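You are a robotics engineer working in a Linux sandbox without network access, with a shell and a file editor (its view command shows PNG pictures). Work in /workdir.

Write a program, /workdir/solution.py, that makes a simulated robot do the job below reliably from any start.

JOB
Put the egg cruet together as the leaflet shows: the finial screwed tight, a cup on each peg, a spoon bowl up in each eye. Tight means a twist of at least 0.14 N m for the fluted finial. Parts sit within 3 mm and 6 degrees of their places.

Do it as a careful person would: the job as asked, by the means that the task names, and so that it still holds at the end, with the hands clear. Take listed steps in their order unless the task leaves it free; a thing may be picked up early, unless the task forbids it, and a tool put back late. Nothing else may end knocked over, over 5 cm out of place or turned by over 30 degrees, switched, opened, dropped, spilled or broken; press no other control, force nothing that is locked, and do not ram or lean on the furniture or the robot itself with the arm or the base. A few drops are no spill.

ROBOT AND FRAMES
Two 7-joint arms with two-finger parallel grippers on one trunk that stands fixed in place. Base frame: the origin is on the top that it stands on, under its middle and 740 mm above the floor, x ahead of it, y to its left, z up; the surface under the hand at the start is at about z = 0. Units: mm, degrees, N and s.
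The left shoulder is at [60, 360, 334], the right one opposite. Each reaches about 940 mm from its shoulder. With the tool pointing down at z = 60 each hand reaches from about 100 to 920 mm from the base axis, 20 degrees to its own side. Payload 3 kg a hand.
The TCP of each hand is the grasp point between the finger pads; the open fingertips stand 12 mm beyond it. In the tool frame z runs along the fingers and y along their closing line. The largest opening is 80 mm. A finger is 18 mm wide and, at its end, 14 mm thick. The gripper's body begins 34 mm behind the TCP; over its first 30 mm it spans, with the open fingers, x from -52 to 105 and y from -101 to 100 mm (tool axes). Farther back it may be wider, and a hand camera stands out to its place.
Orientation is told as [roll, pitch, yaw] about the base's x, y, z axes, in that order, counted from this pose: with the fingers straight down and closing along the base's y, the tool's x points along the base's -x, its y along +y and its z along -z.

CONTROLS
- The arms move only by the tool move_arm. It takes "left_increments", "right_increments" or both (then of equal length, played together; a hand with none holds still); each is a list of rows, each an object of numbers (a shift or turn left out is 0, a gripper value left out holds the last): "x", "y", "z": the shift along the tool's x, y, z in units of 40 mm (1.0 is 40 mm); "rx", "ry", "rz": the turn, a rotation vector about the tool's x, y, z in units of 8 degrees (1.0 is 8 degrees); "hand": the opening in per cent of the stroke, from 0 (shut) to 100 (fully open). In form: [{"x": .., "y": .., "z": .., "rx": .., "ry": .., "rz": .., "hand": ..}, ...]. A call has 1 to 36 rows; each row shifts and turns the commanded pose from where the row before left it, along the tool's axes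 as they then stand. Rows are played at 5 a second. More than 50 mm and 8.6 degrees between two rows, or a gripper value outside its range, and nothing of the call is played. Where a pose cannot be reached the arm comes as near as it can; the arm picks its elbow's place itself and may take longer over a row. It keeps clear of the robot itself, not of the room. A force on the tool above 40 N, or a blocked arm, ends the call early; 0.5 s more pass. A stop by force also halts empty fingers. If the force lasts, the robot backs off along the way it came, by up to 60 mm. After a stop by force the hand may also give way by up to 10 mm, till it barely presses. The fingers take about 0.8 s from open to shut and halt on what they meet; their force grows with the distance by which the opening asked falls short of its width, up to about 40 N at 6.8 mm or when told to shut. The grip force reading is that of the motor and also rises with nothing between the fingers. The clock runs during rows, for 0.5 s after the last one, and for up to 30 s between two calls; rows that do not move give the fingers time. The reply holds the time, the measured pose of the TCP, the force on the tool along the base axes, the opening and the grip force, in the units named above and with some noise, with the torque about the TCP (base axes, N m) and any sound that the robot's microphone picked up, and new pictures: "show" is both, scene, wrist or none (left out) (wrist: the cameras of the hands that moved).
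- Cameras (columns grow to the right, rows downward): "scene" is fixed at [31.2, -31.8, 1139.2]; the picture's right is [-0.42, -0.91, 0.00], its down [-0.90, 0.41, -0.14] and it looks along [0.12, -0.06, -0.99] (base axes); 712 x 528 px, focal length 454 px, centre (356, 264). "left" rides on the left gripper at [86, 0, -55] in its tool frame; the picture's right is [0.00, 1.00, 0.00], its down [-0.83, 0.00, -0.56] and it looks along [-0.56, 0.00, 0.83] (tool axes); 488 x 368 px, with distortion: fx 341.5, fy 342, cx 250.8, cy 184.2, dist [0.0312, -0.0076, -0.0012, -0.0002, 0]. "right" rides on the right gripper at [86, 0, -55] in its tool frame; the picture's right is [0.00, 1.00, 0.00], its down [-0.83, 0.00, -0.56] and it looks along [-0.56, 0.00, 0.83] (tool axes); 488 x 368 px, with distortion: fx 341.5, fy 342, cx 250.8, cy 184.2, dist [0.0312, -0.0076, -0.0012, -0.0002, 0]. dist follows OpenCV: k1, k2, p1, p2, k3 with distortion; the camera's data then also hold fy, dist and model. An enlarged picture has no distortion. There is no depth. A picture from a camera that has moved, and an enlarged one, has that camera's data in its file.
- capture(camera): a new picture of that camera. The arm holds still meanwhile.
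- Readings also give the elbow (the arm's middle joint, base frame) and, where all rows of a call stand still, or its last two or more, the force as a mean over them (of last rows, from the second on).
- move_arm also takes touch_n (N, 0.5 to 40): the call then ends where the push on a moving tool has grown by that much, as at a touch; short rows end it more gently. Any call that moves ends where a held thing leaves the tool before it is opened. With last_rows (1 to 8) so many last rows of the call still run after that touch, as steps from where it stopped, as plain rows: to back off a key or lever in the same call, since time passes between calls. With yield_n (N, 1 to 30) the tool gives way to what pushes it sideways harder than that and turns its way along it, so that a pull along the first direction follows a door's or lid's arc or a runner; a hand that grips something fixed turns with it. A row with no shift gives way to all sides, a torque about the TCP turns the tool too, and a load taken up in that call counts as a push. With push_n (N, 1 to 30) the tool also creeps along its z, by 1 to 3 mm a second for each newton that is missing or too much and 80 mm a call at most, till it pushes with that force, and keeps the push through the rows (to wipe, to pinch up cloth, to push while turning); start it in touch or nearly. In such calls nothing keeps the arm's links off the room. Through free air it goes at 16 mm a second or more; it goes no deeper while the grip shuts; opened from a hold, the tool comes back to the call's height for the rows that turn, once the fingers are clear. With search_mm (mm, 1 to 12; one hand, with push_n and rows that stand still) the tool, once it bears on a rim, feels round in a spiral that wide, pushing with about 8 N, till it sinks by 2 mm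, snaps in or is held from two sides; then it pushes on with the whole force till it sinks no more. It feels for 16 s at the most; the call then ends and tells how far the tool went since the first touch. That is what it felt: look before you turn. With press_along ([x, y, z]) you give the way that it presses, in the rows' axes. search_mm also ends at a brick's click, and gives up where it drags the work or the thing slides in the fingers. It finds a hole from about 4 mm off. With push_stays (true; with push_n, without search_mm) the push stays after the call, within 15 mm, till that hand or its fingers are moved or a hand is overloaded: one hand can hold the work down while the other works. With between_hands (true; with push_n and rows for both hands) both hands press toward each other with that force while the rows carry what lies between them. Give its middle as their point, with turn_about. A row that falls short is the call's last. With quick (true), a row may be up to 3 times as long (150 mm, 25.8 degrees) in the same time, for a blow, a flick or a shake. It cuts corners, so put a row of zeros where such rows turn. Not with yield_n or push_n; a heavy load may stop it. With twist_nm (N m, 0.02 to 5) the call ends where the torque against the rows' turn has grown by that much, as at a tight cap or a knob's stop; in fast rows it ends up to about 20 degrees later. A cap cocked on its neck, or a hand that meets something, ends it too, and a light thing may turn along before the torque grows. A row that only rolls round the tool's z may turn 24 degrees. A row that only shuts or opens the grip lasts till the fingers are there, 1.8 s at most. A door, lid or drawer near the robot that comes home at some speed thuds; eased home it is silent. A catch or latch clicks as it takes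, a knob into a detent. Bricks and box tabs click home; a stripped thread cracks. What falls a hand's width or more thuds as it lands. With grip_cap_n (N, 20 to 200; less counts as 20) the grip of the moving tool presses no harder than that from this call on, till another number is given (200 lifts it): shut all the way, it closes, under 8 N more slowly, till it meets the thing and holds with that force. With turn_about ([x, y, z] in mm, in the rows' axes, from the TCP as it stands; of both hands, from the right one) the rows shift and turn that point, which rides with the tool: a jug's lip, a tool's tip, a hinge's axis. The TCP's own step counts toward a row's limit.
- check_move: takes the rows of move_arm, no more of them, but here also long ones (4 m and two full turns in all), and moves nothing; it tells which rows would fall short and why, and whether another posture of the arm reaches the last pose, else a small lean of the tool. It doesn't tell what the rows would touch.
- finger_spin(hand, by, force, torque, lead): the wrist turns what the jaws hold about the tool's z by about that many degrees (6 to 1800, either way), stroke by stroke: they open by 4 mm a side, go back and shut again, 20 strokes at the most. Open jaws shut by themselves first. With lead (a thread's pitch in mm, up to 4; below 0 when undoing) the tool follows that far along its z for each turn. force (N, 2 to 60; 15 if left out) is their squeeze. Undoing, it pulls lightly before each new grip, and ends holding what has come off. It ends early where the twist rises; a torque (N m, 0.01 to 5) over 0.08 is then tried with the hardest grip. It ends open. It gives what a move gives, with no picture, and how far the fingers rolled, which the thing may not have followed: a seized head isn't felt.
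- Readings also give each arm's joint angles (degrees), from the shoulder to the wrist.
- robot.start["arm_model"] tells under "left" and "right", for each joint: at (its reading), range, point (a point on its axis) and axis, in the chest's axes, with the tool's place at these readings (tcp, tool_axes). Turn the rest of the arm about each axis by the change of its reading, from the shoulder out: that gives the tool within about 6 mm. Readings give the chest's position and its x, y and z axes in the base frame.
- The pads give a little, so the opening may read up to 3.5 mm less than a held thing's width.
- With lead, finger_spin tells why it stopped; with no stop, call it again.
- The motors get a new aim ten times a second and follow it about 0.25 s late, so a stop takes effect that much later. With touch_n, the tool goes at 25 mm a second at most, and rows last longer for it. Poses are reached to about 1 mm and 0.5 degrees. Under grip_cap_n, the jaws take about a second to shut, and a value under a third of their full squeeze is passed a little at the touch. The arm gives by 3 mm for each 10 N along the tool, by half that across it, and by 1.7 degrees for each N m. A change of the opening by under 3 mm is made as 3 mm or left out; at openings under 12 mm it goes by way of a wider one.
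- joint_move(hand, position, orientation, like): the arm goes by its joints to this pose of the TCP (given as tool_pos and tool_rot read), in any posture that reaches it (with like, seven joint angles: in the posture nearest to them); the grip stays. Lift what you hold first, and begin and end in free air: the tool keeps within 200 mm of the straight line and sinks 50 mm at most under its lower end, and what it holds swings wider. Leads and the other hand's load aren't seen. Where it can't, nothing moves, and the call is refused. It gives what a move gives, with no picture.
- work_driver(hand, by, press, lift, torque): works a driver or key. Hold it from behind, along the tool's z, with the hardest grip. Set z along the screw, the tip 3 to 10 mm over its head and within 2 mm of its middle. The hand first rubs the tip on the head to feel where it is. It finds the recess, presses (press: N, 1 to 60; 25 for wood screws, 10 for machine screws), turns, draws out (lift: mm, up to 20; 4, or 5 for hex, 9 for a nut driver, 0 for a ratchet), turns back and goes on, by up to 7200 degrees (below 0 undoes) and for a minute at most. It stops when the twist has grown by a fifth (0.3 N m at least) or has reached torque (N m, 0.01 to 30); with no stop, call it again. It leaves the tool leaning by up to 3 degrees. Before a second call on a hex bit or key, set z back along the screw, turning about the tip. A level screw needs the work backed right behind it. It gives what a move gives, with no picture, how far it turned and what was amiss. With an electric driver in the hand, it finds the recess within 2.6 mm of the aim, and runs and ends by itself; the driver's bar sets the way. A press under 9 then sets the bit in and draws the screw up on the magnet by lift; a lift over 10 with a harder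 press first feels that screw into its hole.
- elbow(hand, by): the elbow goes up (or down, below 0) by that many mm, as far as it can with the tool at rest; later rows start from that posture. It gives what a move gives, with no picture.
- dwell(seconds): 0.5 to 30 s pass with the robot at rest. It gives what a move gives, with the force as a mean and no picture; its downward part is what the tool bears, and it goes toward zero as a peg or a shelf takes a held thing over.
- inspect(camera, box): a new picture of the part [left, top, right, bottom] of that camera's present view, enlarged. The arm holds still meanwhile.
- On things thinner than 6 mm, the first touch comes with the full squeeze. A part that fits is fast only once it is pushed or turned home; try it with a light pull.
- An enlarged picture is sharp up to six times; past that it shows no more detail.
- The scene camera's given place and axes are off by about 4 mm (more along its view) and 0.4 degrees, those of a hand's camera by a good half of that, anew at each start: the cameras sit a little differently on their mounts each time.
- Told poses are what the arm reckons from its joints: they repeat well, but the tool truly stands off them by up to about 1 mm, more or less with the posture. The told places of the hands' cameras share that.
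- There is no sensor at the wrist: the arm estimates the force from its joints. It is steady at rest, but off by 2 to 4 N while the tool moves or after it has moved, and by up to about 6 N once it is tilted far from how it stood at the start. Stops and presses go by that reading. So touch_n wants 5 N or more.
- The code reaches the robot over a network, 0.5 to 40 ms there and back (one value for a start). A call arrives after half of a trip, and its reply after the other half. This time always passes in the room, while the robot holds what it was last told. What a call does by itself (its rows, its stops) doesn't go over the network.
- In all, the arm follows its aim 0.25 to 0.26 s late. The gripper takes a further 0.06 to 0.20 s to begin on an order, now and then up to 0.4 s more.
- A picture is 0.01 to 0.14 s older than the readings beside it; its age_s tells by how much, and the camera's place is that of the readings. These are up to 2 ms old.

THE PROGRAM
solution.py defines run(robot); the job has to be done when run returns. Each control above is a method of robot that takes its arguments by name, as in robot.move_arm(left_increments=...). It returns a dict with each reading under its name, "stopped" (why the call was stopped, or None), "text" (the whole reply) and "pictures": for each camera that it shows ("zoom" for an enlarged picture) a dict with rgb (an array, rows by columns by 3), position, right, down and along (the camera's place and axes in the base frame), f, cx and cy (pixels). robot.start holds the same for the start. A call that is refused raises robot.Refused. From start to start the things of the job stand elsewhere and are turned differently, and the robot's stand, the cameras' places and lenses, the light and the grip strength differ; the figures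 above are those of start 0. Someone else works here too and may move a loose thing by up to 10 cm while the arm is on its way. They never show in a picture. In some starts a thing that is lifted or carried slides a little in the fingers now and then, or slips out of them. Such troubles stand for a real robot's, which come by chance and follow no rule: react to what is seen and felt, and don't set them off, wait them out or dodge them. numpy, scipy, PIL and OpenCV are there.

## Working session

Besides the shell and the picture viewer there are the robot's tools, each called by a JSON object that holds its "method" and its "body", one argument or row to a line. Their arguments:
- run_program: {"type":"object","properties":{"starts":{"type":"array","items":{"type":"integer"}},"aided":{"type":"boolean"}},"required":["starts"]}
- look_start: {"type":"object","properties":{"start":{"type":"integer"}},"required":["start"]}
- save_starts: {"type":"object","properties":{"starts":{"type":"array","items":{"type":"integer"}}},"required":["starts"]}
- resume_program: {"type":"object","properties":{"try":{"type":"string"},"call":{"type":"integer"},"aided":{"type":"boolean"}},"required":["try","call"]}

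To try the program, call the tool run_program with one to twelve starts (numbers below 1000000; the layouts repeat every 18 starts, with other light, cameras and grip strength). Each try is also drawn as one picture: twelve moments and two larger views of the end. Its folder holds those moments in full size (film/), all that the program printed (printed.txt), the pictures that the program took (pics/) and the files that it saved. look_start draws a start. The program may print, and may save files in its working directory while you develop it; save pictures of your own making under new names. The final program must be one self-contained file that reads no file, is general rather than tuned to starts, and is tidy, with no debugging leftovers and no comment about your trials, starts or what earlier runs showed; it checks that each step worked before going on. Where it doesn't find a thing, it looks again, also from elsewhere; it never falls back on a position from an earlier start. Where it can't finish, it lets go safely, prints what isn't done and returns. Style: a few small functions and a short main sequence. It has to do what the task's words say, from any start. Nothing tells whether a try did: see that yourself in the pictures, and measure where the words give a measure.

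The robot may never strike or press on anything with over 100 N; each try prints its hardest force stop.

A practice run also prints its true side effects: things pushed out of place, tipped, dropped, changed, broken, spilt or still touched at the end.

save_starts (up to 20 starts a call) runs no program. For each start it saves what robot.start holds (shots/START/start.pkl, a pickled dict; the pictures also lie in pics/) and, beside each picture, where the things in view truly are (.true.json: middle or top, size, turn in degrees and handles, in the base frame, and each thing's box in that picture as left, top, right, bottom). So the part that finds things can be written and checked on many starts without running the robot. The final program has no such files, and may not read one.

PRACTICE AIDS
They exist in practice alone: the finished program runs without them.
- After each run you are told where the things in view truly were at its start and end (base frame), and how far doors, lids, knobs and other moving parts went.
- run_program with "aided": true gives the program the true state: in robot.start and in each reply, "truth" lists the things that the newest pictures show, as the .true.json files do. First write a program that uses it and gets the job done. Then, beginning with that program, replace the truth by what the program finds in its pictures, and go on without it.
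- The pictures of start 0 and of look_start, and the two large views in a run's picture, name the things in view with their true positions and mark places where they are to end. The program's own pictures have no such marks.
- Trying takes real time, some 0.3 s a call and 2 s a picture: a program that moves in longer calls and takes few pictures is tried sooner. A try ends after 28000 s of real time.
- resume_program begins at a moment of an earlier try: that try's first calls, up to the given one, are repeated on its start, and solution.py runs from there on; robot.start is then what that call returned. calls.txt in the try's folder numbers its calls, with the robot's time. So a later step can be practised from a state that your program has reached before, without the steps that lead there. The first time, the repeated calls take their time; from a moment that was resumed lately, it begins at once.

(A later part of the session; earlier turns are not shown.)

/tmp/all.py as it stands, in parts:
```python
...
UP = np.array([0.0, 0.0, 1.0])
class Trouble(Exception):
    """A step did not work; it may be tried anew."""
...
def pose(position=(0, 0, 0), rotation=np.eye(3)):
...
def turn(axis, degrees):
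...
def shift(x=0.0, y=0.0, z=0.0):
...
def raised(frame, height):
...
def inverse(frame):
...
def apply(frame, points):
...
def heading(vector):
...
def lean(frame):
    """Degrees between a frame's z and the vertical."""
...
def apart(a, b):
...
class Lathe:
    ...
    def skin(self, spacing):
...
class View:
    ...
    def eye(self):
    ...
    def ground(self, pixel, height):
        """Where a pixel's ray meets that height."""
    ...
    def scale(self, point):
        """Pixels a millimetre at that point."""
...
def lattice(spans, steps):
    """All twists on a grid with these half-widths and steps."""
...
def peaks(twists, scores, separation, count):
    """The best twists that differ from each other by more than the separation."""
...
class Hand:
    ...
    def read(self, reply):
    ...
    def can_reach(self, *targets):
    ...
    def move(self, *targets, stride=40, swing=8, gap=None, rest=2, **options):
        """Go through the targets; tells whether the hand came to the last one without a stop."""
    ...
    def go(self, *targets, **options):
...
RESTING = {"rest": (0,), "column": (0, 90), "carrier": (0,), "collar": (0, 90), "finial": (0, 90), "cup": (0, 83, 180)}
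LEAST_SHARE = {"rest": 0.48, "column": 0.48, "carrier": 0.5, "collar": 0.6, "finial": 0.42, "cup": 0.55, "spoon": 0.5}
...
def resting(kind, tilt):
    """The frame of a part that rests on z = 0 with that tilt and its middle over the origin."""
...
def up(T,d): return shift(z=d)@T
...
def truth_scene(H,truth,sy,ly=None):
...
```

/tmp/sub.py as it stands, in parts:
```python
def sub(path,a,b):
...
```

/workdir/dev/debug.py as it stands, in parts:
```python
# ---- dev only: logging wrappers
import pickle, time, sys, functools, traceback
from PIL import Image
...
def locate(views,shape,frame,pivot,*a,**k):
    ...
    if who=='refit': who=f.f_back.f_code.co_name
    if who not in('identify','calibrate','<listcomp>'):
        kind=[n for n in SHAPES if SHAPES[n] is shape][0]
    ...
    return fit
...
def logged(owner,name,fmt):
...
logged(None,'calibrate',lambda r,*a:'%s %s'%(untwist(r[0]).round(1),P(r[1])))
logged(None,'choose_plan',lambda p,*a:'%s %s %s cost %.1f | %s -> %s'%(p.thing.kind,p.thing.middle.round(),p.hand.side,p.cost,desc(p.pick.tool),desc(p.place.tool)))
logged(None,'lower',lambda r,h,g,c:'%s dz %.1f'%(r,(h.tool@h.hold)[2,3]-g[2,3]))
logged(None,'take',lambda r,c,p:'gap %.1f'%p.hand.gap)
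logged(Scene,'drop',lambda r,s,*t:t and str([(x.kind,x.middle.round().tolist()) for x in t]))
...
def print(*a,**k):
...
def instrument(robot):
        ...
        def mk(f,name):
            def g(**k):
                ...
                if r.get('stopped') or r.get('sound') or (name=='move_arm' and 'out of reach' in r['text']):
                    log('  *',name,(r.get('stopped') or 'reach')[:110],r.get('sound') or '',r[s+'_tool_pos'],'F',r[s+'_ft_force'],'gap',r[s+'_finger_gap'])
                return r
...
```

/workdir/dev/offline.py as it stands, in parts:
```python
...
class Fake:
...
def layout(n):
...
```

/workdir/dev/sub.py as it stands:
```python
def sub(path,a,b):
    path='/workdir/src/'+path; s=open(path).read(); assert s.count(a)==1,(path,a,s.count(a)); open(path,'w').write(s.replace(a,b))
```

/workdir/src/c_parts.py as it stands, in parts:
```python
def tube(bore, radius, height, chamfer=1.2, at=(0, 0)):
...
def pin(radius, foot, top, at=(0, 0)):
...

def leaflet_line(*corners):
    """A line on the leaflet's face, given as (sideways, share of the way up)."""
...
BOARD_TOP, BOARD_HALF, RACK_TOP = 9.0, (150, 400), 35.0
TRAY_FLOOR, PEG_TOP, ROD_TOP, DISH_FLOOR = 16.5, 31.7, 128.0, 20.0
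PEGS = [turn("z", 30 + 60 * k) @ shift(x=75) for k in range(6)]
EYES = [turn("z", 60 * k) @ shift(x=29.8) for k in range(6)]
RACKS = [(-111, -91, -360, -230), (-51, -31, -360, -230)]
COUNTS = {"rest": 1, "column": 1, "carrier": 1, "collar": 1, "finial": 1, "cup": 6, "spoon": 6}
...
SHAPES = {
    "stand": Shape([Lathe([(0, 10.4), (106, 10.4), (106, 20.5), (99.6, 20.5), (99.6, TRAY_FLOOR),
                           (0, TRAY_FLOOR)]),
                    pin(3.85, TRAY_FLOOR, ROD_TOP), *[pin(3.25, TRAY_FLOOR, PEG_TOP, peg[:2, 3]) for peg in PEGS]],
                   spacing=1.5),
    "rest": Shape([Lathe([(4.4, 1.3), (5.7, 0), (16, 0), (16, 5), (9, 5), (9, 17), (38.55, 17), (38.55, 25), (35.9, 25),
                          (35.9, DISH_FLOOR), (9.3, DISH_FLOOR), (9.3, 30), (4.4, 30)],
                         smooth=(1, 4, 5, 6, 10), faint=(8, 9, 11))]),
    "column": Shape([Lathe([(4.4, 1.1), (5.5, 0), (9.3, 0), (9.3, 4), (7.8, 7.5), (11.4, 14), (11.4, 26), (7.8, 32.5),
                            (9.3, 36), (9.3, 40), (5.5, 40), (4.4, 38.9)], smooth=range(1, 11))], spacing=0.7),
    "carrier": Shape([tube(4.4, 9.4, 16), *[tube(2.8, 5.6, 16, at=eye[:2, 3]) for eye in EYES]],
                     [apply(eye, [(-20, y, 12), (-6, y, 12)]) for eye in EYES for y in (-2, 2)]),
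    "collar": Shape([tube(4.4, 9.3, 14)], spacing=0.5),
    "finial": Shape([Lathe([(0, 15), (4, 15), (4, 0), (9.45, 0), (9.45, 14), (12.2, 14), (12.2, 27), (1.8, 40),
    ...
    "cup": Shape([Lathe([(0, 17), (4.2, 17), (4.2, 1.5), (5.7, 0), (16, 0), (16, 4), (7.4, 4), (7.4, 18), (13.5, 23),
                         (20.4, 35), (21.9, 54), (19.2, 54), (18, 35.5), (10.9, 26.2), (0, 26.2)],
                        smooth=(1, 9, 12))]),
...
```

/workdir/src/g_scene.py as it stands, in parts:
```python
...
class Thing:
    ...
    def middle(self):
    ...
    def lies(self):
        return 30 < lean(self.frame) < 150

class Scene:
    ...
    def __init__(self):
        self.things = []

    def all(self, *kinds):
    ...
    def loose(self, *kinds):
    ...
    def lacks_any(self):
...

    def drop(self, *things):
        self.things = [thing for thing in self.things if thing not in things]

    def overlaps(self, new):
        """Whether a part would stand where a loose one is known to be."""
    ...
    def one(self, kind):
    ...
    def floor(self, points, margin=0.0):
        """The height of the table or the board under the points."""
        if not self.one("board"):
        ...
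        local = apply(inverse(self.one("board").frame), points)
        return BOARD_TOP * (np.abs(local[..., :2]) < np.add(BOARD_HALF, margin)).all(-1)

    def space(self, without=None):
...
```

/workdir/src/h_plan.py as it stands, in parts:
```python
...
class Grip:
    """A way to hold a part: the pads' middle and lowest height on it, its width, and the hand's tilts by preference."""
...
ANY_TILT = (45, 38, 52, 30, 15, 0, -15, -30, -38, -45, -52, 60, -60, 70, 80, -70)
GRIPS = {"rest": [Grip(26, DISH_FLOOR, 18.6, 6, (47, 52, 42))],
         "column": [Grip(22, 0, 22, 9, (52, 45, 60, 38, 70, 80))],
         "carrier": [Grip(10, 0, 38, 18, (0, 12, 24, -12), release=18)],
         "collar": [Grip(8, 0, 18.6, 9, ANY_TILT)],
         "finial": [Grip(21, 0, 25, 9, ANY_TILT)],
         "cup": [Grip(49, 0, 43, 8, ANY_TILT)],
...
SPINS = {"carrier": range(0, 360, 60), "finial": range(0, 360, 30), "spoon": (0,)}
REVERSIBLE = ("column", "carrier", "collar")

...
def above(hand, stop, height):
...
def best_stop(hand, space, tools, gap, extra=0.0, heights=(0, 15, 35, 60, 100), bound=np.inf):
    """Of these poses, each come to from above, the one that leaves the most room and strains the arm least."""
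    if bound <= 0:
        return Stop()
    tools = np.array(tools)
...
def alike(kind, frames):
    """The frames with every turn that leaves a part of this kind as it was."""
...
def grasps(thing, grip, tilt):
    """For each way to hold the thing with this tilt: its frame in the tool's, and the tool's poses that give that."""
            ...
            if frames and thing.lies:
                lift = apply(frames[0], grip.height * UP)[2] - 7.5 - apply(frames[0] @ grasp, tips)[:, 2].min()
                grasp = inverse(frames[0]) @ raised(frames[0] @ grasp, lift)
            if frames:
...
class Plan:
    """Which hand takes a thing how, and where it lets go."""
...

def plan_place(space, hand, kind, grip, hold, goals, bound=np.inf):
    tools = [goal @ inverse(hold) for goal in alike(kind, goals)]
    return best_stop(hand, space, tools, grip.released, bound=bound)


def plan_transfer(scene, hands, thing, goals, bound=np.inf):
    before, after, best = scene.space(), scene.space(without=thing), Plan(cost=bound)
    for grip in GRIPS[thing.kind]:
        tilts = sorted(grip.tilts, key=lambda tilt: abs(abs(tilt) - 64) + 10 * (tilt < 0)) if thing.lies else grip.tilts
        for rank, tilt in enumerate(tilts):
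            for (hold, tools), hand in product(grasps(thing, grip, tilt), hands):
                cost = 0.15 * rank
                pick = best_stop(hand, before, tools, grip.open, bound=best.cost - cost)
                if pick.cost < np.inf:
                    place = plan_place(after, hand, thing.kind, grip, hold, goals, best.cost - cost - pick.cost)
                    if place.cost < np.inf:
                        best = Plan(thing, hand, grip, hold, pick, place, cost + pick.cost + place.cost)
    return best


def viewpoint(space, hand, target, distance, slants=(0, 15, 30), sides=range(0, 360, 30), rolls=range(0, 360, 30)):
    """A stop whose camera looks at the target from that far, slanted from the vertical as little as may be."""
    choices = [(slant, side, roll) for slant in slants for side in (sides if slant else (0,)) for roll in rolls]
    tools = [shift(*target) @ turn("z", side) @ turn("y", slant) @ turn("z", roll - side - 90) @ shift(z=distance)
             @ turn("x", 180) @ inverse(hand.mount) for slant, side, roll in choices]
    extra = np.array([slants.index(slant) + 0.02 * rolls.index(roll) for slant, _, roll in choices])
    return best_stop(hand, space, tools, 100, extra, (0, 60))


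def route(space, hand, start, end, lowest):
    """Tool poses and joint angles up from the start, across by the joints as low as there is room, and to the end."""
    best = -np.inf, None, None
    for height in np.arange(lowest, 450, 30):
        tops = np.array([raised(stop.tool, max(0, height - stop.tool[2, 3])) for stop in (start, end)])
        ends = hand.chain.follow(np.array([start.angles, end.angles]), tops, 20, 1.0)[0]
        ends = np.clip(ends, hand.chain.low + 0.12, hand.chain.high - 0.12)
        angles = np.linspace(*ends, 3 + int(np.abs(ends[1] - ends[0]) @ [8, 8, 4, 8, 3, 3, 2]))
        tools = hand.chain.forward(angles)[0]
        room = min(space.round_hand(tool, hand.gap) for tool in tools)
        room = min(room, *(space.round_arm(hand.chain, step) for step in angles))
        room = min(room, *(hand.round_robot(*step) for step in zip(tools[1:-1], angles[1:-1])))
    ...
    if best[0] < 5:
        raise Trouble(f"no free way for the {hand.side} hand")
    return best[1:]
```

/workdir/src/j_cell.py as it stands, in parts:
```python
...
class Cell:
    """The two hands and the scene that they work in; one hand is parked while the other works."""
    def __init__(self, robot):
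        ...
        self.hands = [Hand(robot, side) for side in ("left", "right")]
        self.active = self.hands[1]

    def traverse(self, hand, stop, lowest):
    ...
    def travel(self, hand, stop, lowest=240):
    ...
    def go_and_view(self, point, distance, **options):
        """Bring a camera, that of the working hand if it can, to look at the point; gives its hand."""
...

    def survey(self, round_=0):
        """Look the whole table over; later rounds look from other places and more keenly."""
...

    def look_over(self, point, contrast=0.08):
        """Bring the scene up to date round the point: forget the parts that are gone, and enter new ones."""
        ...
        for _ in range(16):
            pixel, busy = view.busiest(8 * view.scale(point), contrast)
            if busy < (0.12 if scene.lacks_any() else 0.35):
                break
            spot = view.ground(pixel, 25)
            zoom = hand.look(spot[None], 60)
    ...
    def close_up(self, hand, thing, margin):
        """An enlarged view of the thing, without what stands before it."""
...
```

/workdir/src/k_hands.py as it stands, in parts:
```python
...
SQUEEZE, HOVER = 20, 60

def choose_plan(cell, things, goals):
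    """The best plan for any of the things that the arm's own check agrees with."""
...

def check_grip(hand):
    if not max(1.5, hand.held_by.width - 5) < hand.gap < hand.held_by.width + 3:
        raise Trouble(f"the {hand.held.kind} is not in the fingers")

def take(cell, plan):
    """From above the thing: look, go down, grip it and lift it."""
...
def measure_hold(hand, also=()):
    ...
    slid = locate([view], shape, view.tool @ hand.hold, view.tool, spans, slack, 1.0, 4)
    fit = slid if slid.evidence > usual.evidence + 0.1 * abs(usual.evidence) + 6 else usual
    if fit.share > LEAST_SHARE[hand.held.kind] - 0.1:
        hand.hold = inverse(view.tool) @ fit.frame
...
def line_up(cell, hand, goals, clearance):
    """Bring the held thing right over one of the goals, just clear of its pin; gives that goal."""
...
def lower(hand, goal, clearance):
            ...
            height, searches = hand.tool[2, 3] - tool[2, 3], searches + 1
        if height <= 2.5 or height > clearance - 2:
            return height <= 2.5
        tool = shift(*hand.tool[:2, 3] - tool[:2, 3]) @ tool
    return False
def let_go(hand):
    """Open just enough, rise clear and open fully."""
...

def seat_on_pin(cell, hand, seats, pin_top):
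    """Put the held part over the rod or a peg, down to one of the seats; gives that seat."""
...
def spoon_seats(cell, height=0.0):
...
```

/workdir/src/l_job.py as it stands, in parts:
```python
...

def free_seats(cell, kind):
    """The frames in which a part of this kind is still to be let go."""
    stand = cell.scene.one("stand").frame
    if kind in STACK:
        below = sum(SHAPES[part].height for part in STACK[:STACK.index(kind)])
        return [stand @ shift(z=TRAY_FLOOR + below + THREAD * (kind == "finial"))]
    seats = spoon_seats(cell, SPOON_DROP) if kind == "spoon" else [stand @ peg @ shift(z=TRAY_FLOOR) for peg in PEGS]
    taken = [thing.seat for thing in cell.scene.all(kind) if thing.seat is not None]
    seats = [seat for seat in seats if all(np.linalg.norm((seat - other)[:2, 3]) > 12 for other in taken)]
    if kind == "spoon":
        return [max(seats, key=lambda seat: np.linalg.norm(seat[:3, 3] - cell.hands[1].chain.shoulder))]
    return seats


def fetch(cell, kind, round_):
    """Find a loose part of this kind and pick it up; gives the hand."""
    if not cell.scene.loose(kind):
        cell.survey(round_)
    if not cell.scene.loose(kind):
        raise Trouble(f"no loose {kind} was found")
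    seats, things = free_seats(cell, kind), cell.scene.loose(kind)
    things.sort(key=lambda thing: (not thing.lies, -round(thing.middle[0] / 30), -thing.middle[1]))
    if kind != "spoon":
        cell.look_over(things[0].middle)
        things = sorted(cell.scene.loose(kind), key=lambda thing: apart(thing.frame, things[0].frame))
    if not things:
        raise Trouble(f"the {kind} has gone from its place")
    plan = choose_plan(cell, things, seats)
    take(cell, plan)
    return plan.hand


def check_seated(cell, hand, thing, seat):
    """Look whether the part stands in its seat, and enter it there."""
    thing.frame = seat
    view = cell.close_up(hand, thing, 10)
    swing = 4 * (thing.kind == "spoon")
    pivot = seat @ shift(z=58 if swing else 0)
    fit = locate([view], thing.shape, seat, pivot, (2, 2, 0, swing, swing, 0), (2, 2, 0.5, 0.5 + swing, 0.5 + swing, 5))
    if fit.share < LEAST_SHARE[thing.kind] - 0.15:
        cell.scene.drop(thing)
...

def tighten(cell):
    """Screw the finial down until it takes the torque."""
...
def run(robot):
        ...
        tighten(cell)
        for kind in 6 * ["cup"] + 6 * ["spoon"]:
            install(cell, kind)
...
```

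```bash
cd /workdir
cat > /tmp/e4.py <<'E'
exec(open('/workdir/dev/sub.py').read())
def cut(f,a,b,new):
    s=open('/workdir/src/'+f).read(); i=s.index(a); j=s.index(b,i) if b else len(s); open('/workdir/src/'+f,'w').write(s[:i]+new+s[j:])
sub('c_parts.py','(38.55, 17), (38.55, 25), (35.9, 25),\n                          (35.9, DISH','(38.85, 17), (38.85, 25), (36.1, 25),\n                          (36.1, DISH')
sub('c_parts.py','(20.4, 35), (21.9, 54), (19.2, 54), (18, 35.5)','(20.5, 35), (22, 54), (19.3, 54), (18.1, 35.5)')
sub('c_parts.py','shift(x=29.8)','shift(x=30)')
sub('c_parts.py','''(9.3, 0), (9.3, 4), (7.8, 7.5), (11.4, 14), (11.4, 26), (7.8, 32.5),
                            (9.3, 36), (9.3, 40)''','''(9.4, 0), (9.4, 4), (7.9, 7.5), (11.6, 14), (11.6, 26), (7.9, 32.5),
                            (9.4, 36), (9.4, 40)''')
sub('c_parts.py','tube(4.4, 9.3, 14)','tube(4.4, 9.4, 14)')
sub('c_parts.py','''                   spacing=1.5),
''','''                   spacing=1.5, pieces=[tray_rim(k) for k in range(0, 360, 15)] + [p.skin(5) for p in PINS]),
''')
sub('c_parts.py','''(0, TRAY_FLOOR)]),
                    pin(3.85, TRAY_FLOOR, ROD_TOP), *[pin(3.25, TRAY_FLOOR, PEG_TOP, peg[:2, 3]) for peg in PEGS]],''','''(0, TRAY_FLOOR)]), *PINS],''')
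sub('c_parts.py','''RACKS = [''','''PINS = [pin(3.85, TRAY_FLOOR, ROD_TOP)] + [pin(3.25, TRAY_FLOOR, PEG_TOP, peg[:2, 3]) for peg in PEGS]
RACKS = [''')
sub('c_parts.py','''def leaflet_line(''','''def tray_rim(azimuth):
    """The corners of a piece of the tray's rim."""
    return np.vstack([apply(turn("z", azimuth + end), [(99, 0, 20), (107, 0, 20), (107, 0, 0)]) for end in (0, 15)])


def leaflet_line(''')
cut('g_scene.py','        return 30 < lean','\n\n','        return lean(self.frame) > 30')
sub('g_scene.py','''        self.things = []
''','''        self.things, self.lost = [], []
''')
cut('g_scene.py','    def drop(','    def overlaps','''    def drop(self, thing):
        """Forget a thing, and note the place as one to search from."""
        self.things.remove(thing)
        self.lost.append(thing.middle * [1, 1, 0])

''')
sub('g_scene.py','''        """The height of the table or the board under the points."""''','''        """The height of the table, the board or the tray under the points."""''')
sub('g_scene.py','''        return BOARD_TOP * (np.abs(local[..., :2]) < np.add(BOARD_HALF, margin)).all(-1)''','''        on_board = (np.abs(local[..., :2]) < np.add(BOARD_HALF, margin)).all(-1)
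        return BOARD_TOP * on_board + TRAY_FLOOR * (np.hypot(local[..., 0], local[..., 1]) < 106 + margin)''')
sub('h_plan.py','[Grip(10, 0, 38, 18, (0, 12, 24, -12), release=18)]','[Grip(9, 0, 71, 4.5, ANY_TILT, (30,), release=4.5)]')
sub('h_plan.py','''                lift = apply(frames[0], grip.height * UP)[2] - 7.5 - apply(frames[0] @ grasp, tips)[:, 2].min()
''','''                floor = apply(frames[0], thing.shape.hull)[:, 2].min()
                lowest = max(apply(frames[0], grip.height * UP)[2] - 7.5, floor + 0.9)
                lift = lowest - apply(frames[0] @ grasp, tips)[:, 2].min()
''')
cut('h_plan.py','def plan_place(','def viewpoint','''def plan_place(space, hand, kind, grip, hold, goals, bound=np.inf):
    tools = np.array(alike(kind, goals)) @ inverse(hold)
    tools = tools[(tools[:, 2, 2] < 0.1) & (np.abs(tools[:, 2, 1]) < 0.35)]
    return best_stop(hand, space, tools, grip.released, bound=bound)


def plan_transfer(scene, hands, thing, goals, bound=np.inf, more_tilts=()):
    """The cheapest way, if any, to take the thing and let go of it at one of the goals."""
    before, after, best = scene.space(), scene.space(without=thing), Plan(cost=bound)
    for grip in GRIPS[thing.kind]:
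        tilts = grip.tilts + more_tilts
        if thing.lies:
            tilts = sorted(tilts, key=lambda tilt: abs(abs(tilt) - 64) + 10 * (tilt < 0))
        for rank, tilt in enumerate(tilts):
            for (hold, tools), hand in product(grasps(thing, grip, tilt), hands):
                cost = 0.15 * rank
                pick = best_stop(hand, before, tools, grip.open, bound=best.cost - cost)
                if pick.cost < np.inf:
                    place = plan_place(after, hand, thing.kind, grip, hold, goals, best.cost - cost - pick.cost)
                    if place.cost < np.inf:
                        best = Plan(thing, hand, grip, hold, pick, place, cost + pick.cost + place.cost)
    return best


def clearings(scene, thing):
    """The ways for the thing to rest at the roomiest spots on the board."""
    spots = apply(scene.one("board").frame, lattice((100, 340, 0, 0, 0, 0), [20] * 6)[:, :3])
    cloud = scene.space(thing).cloud
    room = cKDTree(cloud[cloud[:, 2] > BOARD_TOP + 1, :2]).query(spots[:, :2])[0]
    return [shift(*spot) @ turn("z", yaw) @ resting(thing.kind, tilt) for spot in peaks(spots, room, 70, 3)
            for tilt in RESTING[thing.kind] for yaw in (range(0, 360, 60) if tilt % 180 else (0,))]


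def handy(scene, hands, thing, frame, goals):
    """Whether the thing could easily be taken from that frame to one of the goals."""
    known, thing.frame = thing.frame, frame
    plan = plan_transfer(scene, hands, thing, goals, 4)
    thing.frame = known
    return plan.thing is not None


''')
sub('h_plan.py','''    if bound <= 0:
''','''    if bound <= 0 or not len(tools):
''')
sub('h_plan.py','''REVERSIBLE = (''','''STEEP_TILTS = (90, -90, 105, -105, 120, -120, 135, -135)
REVERSIBLE = (''')

cut('j_cell.py','    def survey(','    def look_over','''    def survey(self):
        """Look the whole table over; later rounds look from other places, more keenly, and only while parts lack."""
        offset = np.array([(0, 0), (50, -150), (-50, 110)][self.surveys % 3])
        for place in ((100, -280), (-150, -280), (-150, 60), (-150, 400), (100, 400), (100, 60)):
            if self.scene.lacks_any():
                with suppress(Trouble):
                    self.look_over(apply(self.scene.one("board").frame, (*place + offset, 0)))
        self.surveys, self.scene.lost = self.surveys + 1, []

    def search(self):
        """Look for the parts that have gone from their places: near there first, then everywhere."""
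        places, self.scene.lost = self.scene.lost, []
        for place in places:
            if self.scene.lacks_any():
                with suppress(Trouble):
                    self.look_over(place)
        if places and self.scene.lacks_any():
            self.survey()

''')
sub('j_cell.py','def look_over(self, point, contrast=0.08):','def look_over(self, point):')
sub('j_cell.py','view.scale(point), contrast)','view.scale(point), 0.055 if self.surveys and scene.lacks_any() else 0.08)')
sub('j_cell.py','''        self.active = self.hands[1]
''','''        self.active, self.surveys = self.hands[1], 0
''')
sub('j_cell.py','spot = view.ground(pixel, 25)','spot = view.ground(pixel, scene.floor(view.ground(pixel, 25)) + 16)')

cut('k_hands.py','def choose_plan(','def check_grip','''def choose_plan(cell, things, goals, more_tilts=()):
    """The best plan for any of the things that the arm's own check agrees with, or None; goes over the thing."""
    for _ in range(6):
        best = Plan()
        for thing in things:
            if best.cost > 2.5:
                plan = plan_transfer(cell.scene, cell.hands, thing, goals, best.cost, more_tilts)
                best = plan if plan.thing else best
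        if not best.thing:
            break
        cell.travel(best.hand, above(best.hand, best.pick, HOVER))
        if best.hand.can_reach(best.pick.tool):
            return best
        best.hand.refused.append(best.pick.tool)
    return None


''')
sub('k_hands.py','''        raise Trouble(f"the {hand.held.kind} is not in the fingers")''','''        raise Trouble(f"the {hand.held.kind} is not in the fingers (opening {hand.gap} mm)")''')
sub('k_hands.py','''    fit = slid if slid.evidence > usual.evidence + 0.1 * abs(usual.evidence) + 6 else usual
''','''    doubt = 0.1 * abs(usual.evidence) + 6 + shape.spacing * (apart(slid.frame, usual.frame) / 2) ** 3
    fit = slid if slid.evidence > usual.evidence + doubt else usual
''')
sub('k_hands.py','''        if height <= 2.5 or height > clearance - 2:
            return height <= 2.5
''','''        if height <= min(7, clearance / 2 + 0.5) or height > clearance - 2:
            return height < clearance - 1.5
''')
sub('k_hands.py','''def seat_on_pin(''','''def set_down(cell, hand, goals):
    """Lay the held thing on the board at one of the goals."""
    tool = line_up(cell, hand, goals, 5) @ inverse(hand.hold)
    hand.move(raised(tool, -0.5), stride=3, touch_n=6)
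    let_go(hand)


def seat_on_pin(''')

cut('l_job.py','def free_seats(','def tighten','''def free_seats(cell, kind):
    """The frames in which a part of this kind is still to be let go."""
    stand = cell.scene.one("stand").frame
    if kind in STACK:
        below = sum(SHAPES[part].height for part in STACK[:STACK.index(kind)])
        seats = [stand @ shift(z=TRAY_FLOOR + below + THREAD * (kind == "finial"))]
    else:
        seats = spoon_seats(cell) if kind == "spoon" else [stand @ peg @ shift(z=TRAY_FLOOR) for peg in PEGS]
    taken = [thing.seat for thing in cell.scene.all(kind) if thing.seat is not None]
    return [seat for seat in seats if all(np.linalg.norm((seat - other)[:2, 3]) > 12 for other in taken)]


def next_goals(cell, kind):
    """Where to let go of the next part: any free seat, but for spoons over the one farthest from the right arm."""
    seats = free_seats(cell, kind)
    if kind != "spoon":
        return seats
    return [raised(max(seats, key=lambda seat: np.linalg.norm(seat[:3, 3] - cell.hands[1].chain.shoulder)), SPOON_DROP)]


def make_room(cell, thing, goals):
    """Lay the thing where it is better to take, or else move a neighbour out of the way."""
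    scene = cell.scene
    moves = [(thing, [frame for frame in clearings(scene, thing) if handy(scene, cell.hands, thing, frame, goals)])]
    neighbours = sorted(scene.loose(*RESTING), key=lambda other: apart(other.frame, thing.frame))[1:]
    moves += [(other, clearings(scene, other)) for other in neighbours if apart(other.frame, thing.frame) < 160]
    for mover, frames in moves:
        if plan := frames and choose_plan(cell, [mover], frames, STEEP_TILTS):
            take(cell, plan)
            return set_down(cell, plan.hand, frames)
    raise Trouble(f"there is no way to take the {thing.kind}")


def fetch(cell, kind):
    """Find a loose part of this kind and pick it up."""
    for _ in range(5):
        cell.search()
        if not cell.scene.loose(kind):
            cell.survey()
        if not cell.scene.loose(kind):
            raise Trouble(f"no loose {kind} was found")
        first = min(cell.scene.loose(kind), key=lambda t: (not t.lies, -round(t.middle[0] / 30), -t.middle[1]))
        if kind != "spoon":
            cell.look_over(first.middle)
        if first in cell.scene.things:
            things = sorted(cell.scene.loose(kind), key=lambda thing: apart(thing.frame, first.frame))
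            if plan := choose_plan(cell, things, next_goals(cell, kind)):
                return take(cell, plan)
            make_room(cell, first, next_goals(cell, kind))
    raise Trouble(f"the {kind} could not be taken")


def seen_in_seat(cell, hand, thing, seat):
    """Look whether the part stands in this seat; if so, enter it there."""
    thing.frame, swing = seat, 4 * (thing.kind == "spoon")
    view = cell.close_up(hand, thing, 10)
    pivot = seat @ shift(z=58 if swing else 0)
    fit = locate([view], thing.shape, seat, pivot, (2, 2, 0, swing, swing, 0), (2, 2, 0.5, 0.5 + swing, 0.5 + swing, 5))
    if fit.share < LEAST_SHARE[thing.kind] - 0.08 or fit.shown < 0.3:
        return False
    thing.seat = seat
    if thing.kind == "carrier":
        thing.frame = pose(seat[:3, 3], turn("z", heading(fit.frame[:, 0]))[:3, :3])
    return True


def check_seated(cell, thing, seat):
    """Make sure that the part stands in its seat, if need be from other sides; else forget it."""
    outward = heading(seat[:3, 3] - cell.scene.one("stand").frame[:3, 3]) if thing.kind not in STACK else 180
    for side in (None, outward, outward + 60, outward - 60):
        with suppress(Trouble):
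            hand = cell.active if side is None else cell.go_and_view(
                apply(seat, thing.shape.height / 2 * UP), 260, slants=(40, 25), sides=(side, side + 20, side - 20))
            if seen_in_seat(cell, hand, thing, seat):
                return
    cell.scene.drop(thing)
    raise Trouble(f"the {thing.kind} is not seen in its place")


def recover(cell):
    """After trouble: lay down what is still held, get clear, and see whether what slipped fell into its seat."""
    hand, thing = cell.active, cell.active.held
    if thing and gripped(hand):
        return set_down(cell, hand, clearings(cell.scene, thing))
    if thing:
        thing.frame, hand.held = hand.tool @ hand.hold, None
        hand.grip(max(hand.gap + 6, hand.held_by.released))
    hand.move(raised(hand.tool, max(0, 220 - hand.tool[2, 3])), stride=20)
    hand.grip(80)
    if thing:
        under = [seat for seat in free_seats(cell, thing.kind) if np.linalg.norm((seat - thing.frame)[:2, 3]) < 10]
        check_seated(cell, thing, under[0]) if under else cell.scene.drop(thing)


def install(cell, kind):
    """Put the parts of this kind in their places, trying anew after trouble."""
    for _ in range(COUNTS[kind] + 7):
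        if not free_seats(cell, kind):
            return
        try:
            if not cell.active.held:
                fetch(cell, kind)
            hand, thing, goals = cell.active, cell.active.held, next_goals(cell, kind)
            if thing.kind != kind:
                raise Trouble(f"the {thing.kind} is still in the hand")
            if kind == "spoon":
                seat = seat_in_eye(cell, hand, goals)
            else:
                seat = seat_on_pin(cell, hand, goals, BOARD_TOP + (PEG_TOP if kind == "cup" else ROD_TOP))
            check_seated(cell, thing, seat)
        except (Trouble, cell.robot.Refused) as trouble:
            print(f"Trying anew: {trouble}")
            with suppress(Trouble, cell.robot.Refused):
                recover(cell)
    if free_seats(cell, kind):
        raise Trouble(f"a {kind} is not in its place")


''')
sub('l_job.py','6 * ["cup"] + 6 * ["spoon"]','("cup", "spoon")')
cut('k_hands.py','def check_grip','        raise Trouble','''def gripped(hand):
    return max(1.5, hand.held_by.width - 5) < hand.gap < hand.held_by.width + 3


def check_grip(hand):
    if not gripped(hand):
''')
E
python3 /tmp/e4.py && sed -i "s/logged(None,'choose_plan',lambda p,\*a:'%s/logged(None,'choose_plan',lambda p,*a:'none' if p is None else '%s/" dev/debug.py && python3 - <<'E'
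s=open('/workdir/dev/debug.py').read()
s=s.replace("    if who not in('identify','calibrate','<listcomp>'):","    if who=='confirm' and f.f_back.f_back.f_code.co_name=='look_over' and fit.share>0.45: return fit\n    if who not in('identify','calibrate','<listcomp>'):")
s=s.replace("logged(None,'take'","logged(None,'make_room',lambda r,*a:'done')\nlogged(None,'tighten',lambda r,*a:'done')\nlogged(None,'take'")
s=s.replace("(r.get('stopped') or 'reach')[:110]","re.sub(r'the commanded pose.*|the force on the tool |stopped in ','',r.get('stopped') or 'reach')[:90]").replace("import pickle,","import re, pickle,")
open('/workdir/dev/debug.py','w').write(s)
E
./build.sh dev/debug.py; cat > /tmp/t11.py <<'E'
exec(open('/workdir/dev/data.py').read())
def desc(T): return '(%d %d %d) yaw %d tilt %d'%(*T[:3,3],heading(np.cross(T[:3,1],UP)),np.degrees(np.arcsin(T[2,0])))
class R(Fake): pass
cell=Cell(Fake(2)); truth,sy=layout(2); sc=cell.scene=truth_scene(None,truth,sy,-100)
sc.things=[t for t in sc.things if t.kind!='finial']
for k in STACK[:4]:
    t=sc.one(k) or Thing(k,np.eye(4)); 
    if t not in sc.things: sc.things.append(t)
    t0=time.time(); p=plan_transfer(sc,cell.hands,t,next_goals(cell,k)); print(k,p.cost,p.thing and (p.hand.side,desc(p.pick.tool),desc(p.place.tool)),time.time()-t0)
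    t.frame=t.seat=free_seats(cell,k)[0]
f=Thing('finial',shift(474,-27,9)@turn('z',-15)@resting('finial',90)); sc.things.append(f); goals=next_goals(cell,'finial')
print(plan_transfer(sc,cell.hands,f,goals).cost); t0=time.time()
C=clearings(sc,f); G=[g for g in C if handy(sc,cell.hands,f,g,goals)]; print(len(C),len(G),{tuple(apply(g,20*UP)[:2].round()) for g in C},time.time()-t0)
p=plan_transfer(sc,cell.hands,f,G,more_tilts=STEEP_TILTS); print(p.cost,p.hand.side,desc(p.pick.tool),desc(p.place.tool),lean(p.place.tool@p.hold),time.time()-t0)
E
python3 /tmp/t11.py
```

```text
rest 4.075772754458971 ('left', '(462 36 44) yaw -147 tilt 51', '(356 -122 61) yaw -59 tilt 52') 1.204932451248169
column 10.985170911688957 ('left', '(371 13 33) yaw -144 tilt 37', '(355 -121 79) yaw -59 tilt 38') 1.0838813781738281
carrier 1.0320183989334186 ('left', '(480 -313 25) yaw -174 tilt 38', '(356 -120 111) yaw -29 tilt 38') 0.4613490104675293
collar 1.9257633847146165 ('right', '(283 141 24) yaw 178 tilt 14', '(355 -119 126) yaw 59 tilt 14') 1.846691608428955
1.8979765059728404
21 20 {(np.float64(435.0), np.float64(-380.0)), (np.float64(455.0), np.float64(-460.0)), (np.float64(435.0), np.float64(-300.0))} 3.9330556392669678
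1.8953353346095894 right (475 -27 28) yaw -14 tilt 19 (437 -380 28) yaw 0 tilt 19 89.99999999999999 4.552633762359619
```

```bash
cd /workdir && sed -i 's/shift(474,-27,9)@turn(.z.,-15)/shift(493.4,-33.7,9)@turn("z",-17)/' /tmp/t11.py && python3 /tmp/t11.py | tail -3; grep leaflet runs/025_start38/log.txt | cut -c1-140
```

```text
inf
21 20 {(np.float64(435.0), np.float64(-380.0)), (np.float64(455.0), np.float64(-460.0)), (np.float64(435.0), np.float64(-300.0))} 3.445974588394165
2.001233806411181 left (494 -33 25) yaw -17 tilt 0 (436 -300 25) yaw 0 tilt 0 89.99999999999999 3.879974603652954
[35 86s]   find_leaflet leaflet d [-41.4   0.4   0.   -0.    0.2  -0.2] share 0.71 shown 0.48 ev 208 (534.0 -119.5 0.0) ln 0.2
[39 97s]   find_leaflet leaflet d [-41.7  -0.7   0.   -0.    0.4  -0.1] share 0.72 shown 0.48 ev 431 (533.6 -120.6 0.0) ln 0.4
```

{"method": "run_program", "body": {
  "starts": [36,37,38,39]
}}

```text
start 36: the program crashed; ended at 590 s after 225 calls; force stops 0; side effects: none; picture: runs/026_start36/film.png
truly, at the start (base frame, mm): spoon rest middle [450.0, 40.0, 24.0], turned -90.0 degrees; cream column middle [356.0, 79.0, 29.0], turned 113.0 degrees; spoon carrier middle [442.0, -339.0, 17.0], turned -66.0 degrees; plated egg cup middle [273.0, 243.0, 36.0], turned 65.0 degrees; egg spoon middle [254.0, -365.0, 65.0], turned -90.0 degrees; plated egg cup middle [130.0, 158.0, 27.0], turned 52.0 degrees; egg spoon middle [254.0, -415.0, 65.0], turned -90.0 degrees; plated egg cup middle [438.0, 218.0, 36.0], turned -117.0 degrees; egg spoon middle [254.0, -465.0, 65.0], turned -90.0 degrees; plated egg cup middle [546.0, 272.0, 19.0], turned 4.0 degrees; egg spoon middle [314.0, -366.0, 65.0], turned -90.0 degrees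; plated egg cup middle [481.0, 121.0, 36.0], turned 83.0 degrees; egg spoon middle [314.0, -415.0, 65.0], turned -90.0 degrees; plated egg cup middle [364.0, 200.0, 36.0], turned 132.0 degrees; egg spoon middle [314.0, -465.0, 65.0], turned -90.0 degrees; fluted finial middle [365.0, -329.0, 22.0], turned 37.0 degrees
truly, at the end (base frame, mm): spoon rest middle [355.0, -121.0, 40.0], turned -60.0 degrees; cream column middle [355.0, -120.0, 75.0], turned 166.0 degrees; spoon carrier middle [356.0, -120.0, 103.0], turned 30.0 degrees; black collar middle [97.0, 234.0, 7.0], turned -72.0 degrees; plated egg cup middle [273.0, 243.0, 36.0], turned 65.0 degrees; egg spoon middle [254.0, -365.0, 65.0], turned -90.0 degrees; plated egg cup middle [124.0, 153.0, 27.0], turned 52.0 degrees; egg spoon middle [254.0, -415.0, 65.0], turned -90.0 degrees; plated egg cup middle [438.0, 218.0, 36.0], turned -118.0 degrees; egg spoon middle [254.0, -465.0, 65.0], turned -90.0 degrees; plated egg cup middle [546.0, 272.0, 19.0], turned 4.0 degrees; egg spoon middle [314.0, -366.0, 65.0], turned -90.0 degrees; plated egg cup middle [481.0, 121.0, 36.0], turned 83.0 degrees; egg spoon middle [314.0, -415.0, 65.0], turned -90.0 degrees; plated egg cup middle [364.0, 200.0, 36.0], turned 132.0 degrees; egg spoon middle [314.0, -465.0, 65.0], turned -90.0 degrees
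Trying anew: the right hand did not get through: out of reach
Trying anew: the right hand did not get through: out of reach
Trying anew: the right hand did not get through: out of reach
Trying anew: the right hand did not get through: out of reach
Trying anew: the right hand did not get through: out of reach
Trying anew: the cup is not in the fingers (opening 31.1 mm)
Trying anew: the right hand did not get through: out of reach
Trying anew: the right hand did not get through: out of reach
Not done: a collar is not in its place
Traceback (most recent call last):
  File "solution.py", line 1551, in run
    try: _run(robot)
         ~~~~^^^^^^^
  File "solution.py", line 1484, in run
    cell.park(cell.active)
    ~~~~~~~~~^^^^^^^^^^^^^
  File "solution.py", line 1016, in park
    self.traverse(hand, stop_at(hand, hand.parking), 380)
    ~~~~~~~~~~~~~^^^^^^^^^^^^^^^^^^^^^^^^^^^^^^^^^^^^^^^^
  File "solution.py", line 1008, in traverse
    hand.go(*tools, rest=0)
    ~~~~~~~^^^^^^^^^^^^^^^^
  File "solution.py", line 609, in go
    raise Trouble(f"the {self.side} hand did not get through: {self.reply['stopped'] or 'out of reach'}")
<run_path>.Trouble: the right hand did not get through: out of reach

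start 37: the program ran to its end; ended at 515 s after 239 calls; force stops 0; side effects: none; picture: runs/026_start37/film.png
truly, at the start (base frame, mm): spoon rest middle [450.0, 40.0, 24.0], turned -90.0 degrees; cream column middle [320.0, 46.0, 29.0], turned -151.0 degrees; spoon carrier middle [446.0, -324.0, 17.0], turned -72.0 degrees; plated egg cup middle [246.0, 224.0, 36.0], turned -100.0 degrees; egg spoon middle [254.0, -365.0, 65.0], turned -90.0 degrees; egg spoon middle [254.0, -415.0, 65.0], turned -90.0 degrees; plated egg cup middle [366.0, 123.0, 36.0], turned 175.0 degrees; egg spoon middle [254.0, -465.0, 65.0], turned -90.0 degrees; plated egg cup middle [331.0, 237.0, 36.0], turned 89.0 degrees; egg spoon middle [314.0, -366.0, 65.0], turned -90.0 degrees; plated egg cup middle [482.0, 263.0, 36.0], turned -47.0 degrees; egg spoon middle [314.0, -415.0, 65.0], turned -90.0 degrees; plated egg cup middle [400.0, 323.0, 18.0], turned -1.0 degrees; egg spoon middle [314.0, -465.0, 65.0], turned -90.0 degrees; fluted finial middle [355.0, -280.0, 29.0], turned -90.0 degrees; cruet leaflet middle [628.0, -97.0, 133.0], turned -88.0 degrees
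truly, at the end (base frame, mm): spoon rest middle [355.0, -120.0, 40.0], turned -60.0 degrees; cream column middle [355.0, -121.0, 75.0], turned -60.0 degrees; spoon carrier middle [355.0, -119.0, 103.0], turned 30.0 degrees; black collar middle [89.0, 146.0, 7.0], turned -158.0 degrees; plated egg cup middle [246.0, 224.0, 36.0], turned -100.0 degrees; egg spoon middle [254.0, -365.0, 65.0], turned -90.0 degrees; plated egg cup middle [107.0, 75.0, 27.0], turned 19.0 degrees; egg spoon middle [254.0, -415.0, 65.0], turned -90.0 degrees; plated egg cup middle [366.0, 123.0, 36.0], turned 175.0 degrees; egg spoon middle [254.0, -465.0, 65.0], turned -90.0 degrees; plated egg cup middle [331.0, 237.0, 36.0], turned 89.0 degrees; egg spoon middle [314.0, -366.0, 65.0], turned -90.0 degrees; plated egg cup middle [482.0, 263.0, 36.0], turned -47.0 degrees; egg spoon middle [314.0, -415.0, 65.0], turned -90.0 degrees; plated egg cup middle [400.0, 323.0, 18.0], turned -1.0 degrees; egg spoon middle [314.0, -465.0, 65.0], turned -90.0 degrees
Trying anew: the left hand did not get through: out of reach
Trying anew: the left hand did not get through: out of reach
Trying anew: the left hand did not get through: out of reach
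Trying anew: the left hand did not get through: out of reach
Trying anew: the left hand did not get through: out of reach
Trying anew: the left hand did not get through: out of reach
Trying anew: the left hand did not get through: out of reach
Trying anew: the left hand did not get through: out of reach
Not done: a collar is not in its place

start 38: the program crashed; ended at 1392 s after 662 calls; force stops 0; side effects: ec spoon5 is still touched; picture: runs/026_start38/film.png
truly, at the start (base frame, mm): spoon rest middle [464.0, 38.0, 24.0], turned 93.0 degrees; cream column middle [373.0, 15.0, 29.0], turned -54.0 degrees; spoon carrier middle [482.0, -313.0, 17.0], turned 6.0 degrees; black collar middle [284.0, 141.0, 16.0], turned 59.0 degrees; plated egg cup middle [110.0, 33.0, 27.0], turned 172.0 degrees; egg spoon middle [254.0, -365.0, 65.0], turned -90.0 degrees; plated egg cup middle [219.0, 226.0, 36.0], turned -172.0 degrees; egg spoon middle [254.0, -415.0, 65.0], turned -90.0 degrees; plated egg cup middle [332.0, 103.0, 36.0], turned 95.0 degrees; egg spoon middle [254.0, -465.0, 65.0], turned -90.0 degrees; plated egg cup middle [383.0, 249.0, 36.0], turned -91.0 degrees; egg spoon middle [314.0, -366.0, 65.0], turned -90.0 degrees; plated egg cup middle [501.0, 134.0, 36.0], turned -36.0 degrees; egg spoon middle [314.0, -415.0, 65.0], turned -90.0 degrees; plated egg cup middle [322.0, 274.0, 36.0], turned -10.0 degrees; egg spoon middle [314.0, -465.0, 65.0], turned -90.0 degrees
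truly, at the end (base frame, mm): spoon rest middle [356.0, -120.0, 40.0], turned 166.0 degrees; cream column middle [355.0, -119.0, 75.0], turned -74.0 degrees; spoon carrier middle [355.0, -119.0, 103.0], turned 150.0 degrees; black collar middle [355.0, -120.0, 118.0], turned -77.0 degrees; plated egg cup middle [290.0, -158.0, 52.0], turned 6.0 degrees; egg spoon middle [254.0, -365.0, 65.0], turned -90.0 degrees; plated egg cup middle [289.0, -83.0, 52.0], turned -53.0 degrees; plated egg cup middle [356.0, -196.0, 52.0], turned 88.0 degrees; plated egg cup middle [421.0, -83.0, 52.0], turned -103.0 degrees; plated egg cup middle [355.0, -44.0, 52.0], turned -97.0 degrees; plated egg cup middle [421.0, -158.0, 52.0], turned 8.0 degrees; egg spoon middle [372.0, -94.0, 173.0], turned 156.0 degrees; fluted finial middle [355.0, -120.0, 146.0], turned 24.0 degrees; cruet stand middle [355.0, -120.0, 73.0], turned -90.0 degrees; cruet board middle [355.0, -120.0, 22.0], turned -90.0 degrees; cruet leaflet middle [630.0, -120.0, 133.0], turned -90.0 degrees
Trying anew: the spoon is not where it was seen
Trying anew: the spoon is not where it was seen
Trying anew: the spoon does not go into its eye
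Traceback (most recent call last):
  File "solution.py", line 1436, in install
    seat = seat_in_eye(cell, hand, goals)
  File "solution.py", line 1321, in seat_in_eye
    raise Trouble("the spoon does not go into its eye")
<run_path>.Trouble: the spoon does not go into its eye

During handling of the above exception, another exception occurred:

Traceback (most recent call last):
  File "solution.py", line 1551, in run
    try: _run(robot)
         ~~~~^^^^^^^
  File "solution.py", line 1481, in run
    install(cell, kind)
    ~~~~~~~^^^^^^^^^^^^
  File "solution.py", line 1443, in install
    recover(cell)
    ~~~~~~~^^^^^^
  File "solution.py", line 1413, in recover
    return set_down(cell, hand, clearings(cell.scene, thing))
                                ~~~~~~~~~^^^^^^^^^^^^^^^^^^^
  File "solution.py", line 880, in clearings
    for tilt in RESTING[thing.kind] for yaw in (range(0, 360, 60) if tilt % 180 else (0,))]
                ~~~~~~~^^^^^^^^^^^^
KeyError: 'spoon'

start 39: the program ran to its end; ended at 493 s after 238 calls; force stops 0; side effects: none; picture: runs/026_start39/film.png
truly, at the start (base frame, mm): spoon rest middle [450.0, 40.0, 24.0], turned -90.0 degrees; cream column middle [328.0, 49.0, 29.0], turned 47.0 degrees; spoon carrier middle [450.0, -280.0, 17.0], turned -90.0 degrees; black collar middle [186.0, 244.0, 9.0], turned -85.0 degrees; plated egg cup middle [174.0, 2.0, 27.0], turned 109.0 degrees; egg spoon middle [254.0, -365.0, 65.0], turned -90.0 degrees; plated egg cup middle [130.0, 94.0, 27.0], turned -132.0 degrees; egg spoon middle [254.0, -415.0, 65.0], turned -90.0 degrees; plated egg cup middle [350.0, 135.0, 36.0], turned -90.0 degrees; egg spoon middle [254.0, -465.0, 65.0], turned -90.0 degrees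; plated egg cup middle [492.0, 197.0, 36.0], turned -163.0 degrees; egg spoon middle [314.0, -366.0, 65.0], turned -90.0 degrees; plated egg cup middle [501.0, 275.0, 36.0], turned -23.0 degrees; egg spoon middle [314.0, -415.0, 65.0], turned -90.0 degrees; plated egg cup middle [417.0, 250.0, 36.0], turned 144.0 degrees; egg spoon middle [314.0, -465.0, 65.0], turned -90.0 degrees
truly, at the end (base frame, mm): spoon rest middle [355.0, -120.0, 40.0], turned -60.0 degrees; cream column middle [354.0, -120.0, 75.0], turned 18.0 degrees; spoon carrier middle [355.0, -120.0, 103.0], turned -90.0 degrees; black collar middle [355.0, -120.0, 118.0], turned -15.0 degrees; plated egg cup middle [174.0, 2.0, 27.0], turned 109.0 degrees; egg spoon middle [254.0, -365.0, 65.0], turned -90.0 degrees; plated egg cup middle [130.0, 94.0, 27.0], turned -132.0 degrees; egg spoon middle [254.0, -415.0, 65.0], turned -90.0 degrees; plated egg cup middle [350.0, 135.0, 36.0], turned -90.0 degrees; egg spoon middle [254.0, -465.0, 65.0], turned -90.0 degrees; plated egg cup middle [492.0, 197.0, 36.0], turned -163.0 degrees; egg spoon middle [314.0, -366.0, 65.0], turned -90.0 degrees; plated egg cup middle [501.0, 275.0, 36.0], turned -23.0 degrees; egg spoon middle [314.0, -415.0, 65.0], turned -90.0 degrees; plated egg cup middle [417.0, 250.0, 36.0], turned 144.0 degrees; egg spoon middle [314.0, -465.0, 65.0], turned -90.0 degrees
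Trying anew: there is no way to take the finial
Trying anew: there is no way to take the finial
Trying anew: there is no way to take the finial
Trying anew: there is no way to take the finial
Trying anew: there is no way to take the finial
Trying anew: there is no way to take the finial
Trying anew: there is no way to take the finial
Trying anew: there is no way to take the finial
Not done: a finial is not in its place
```

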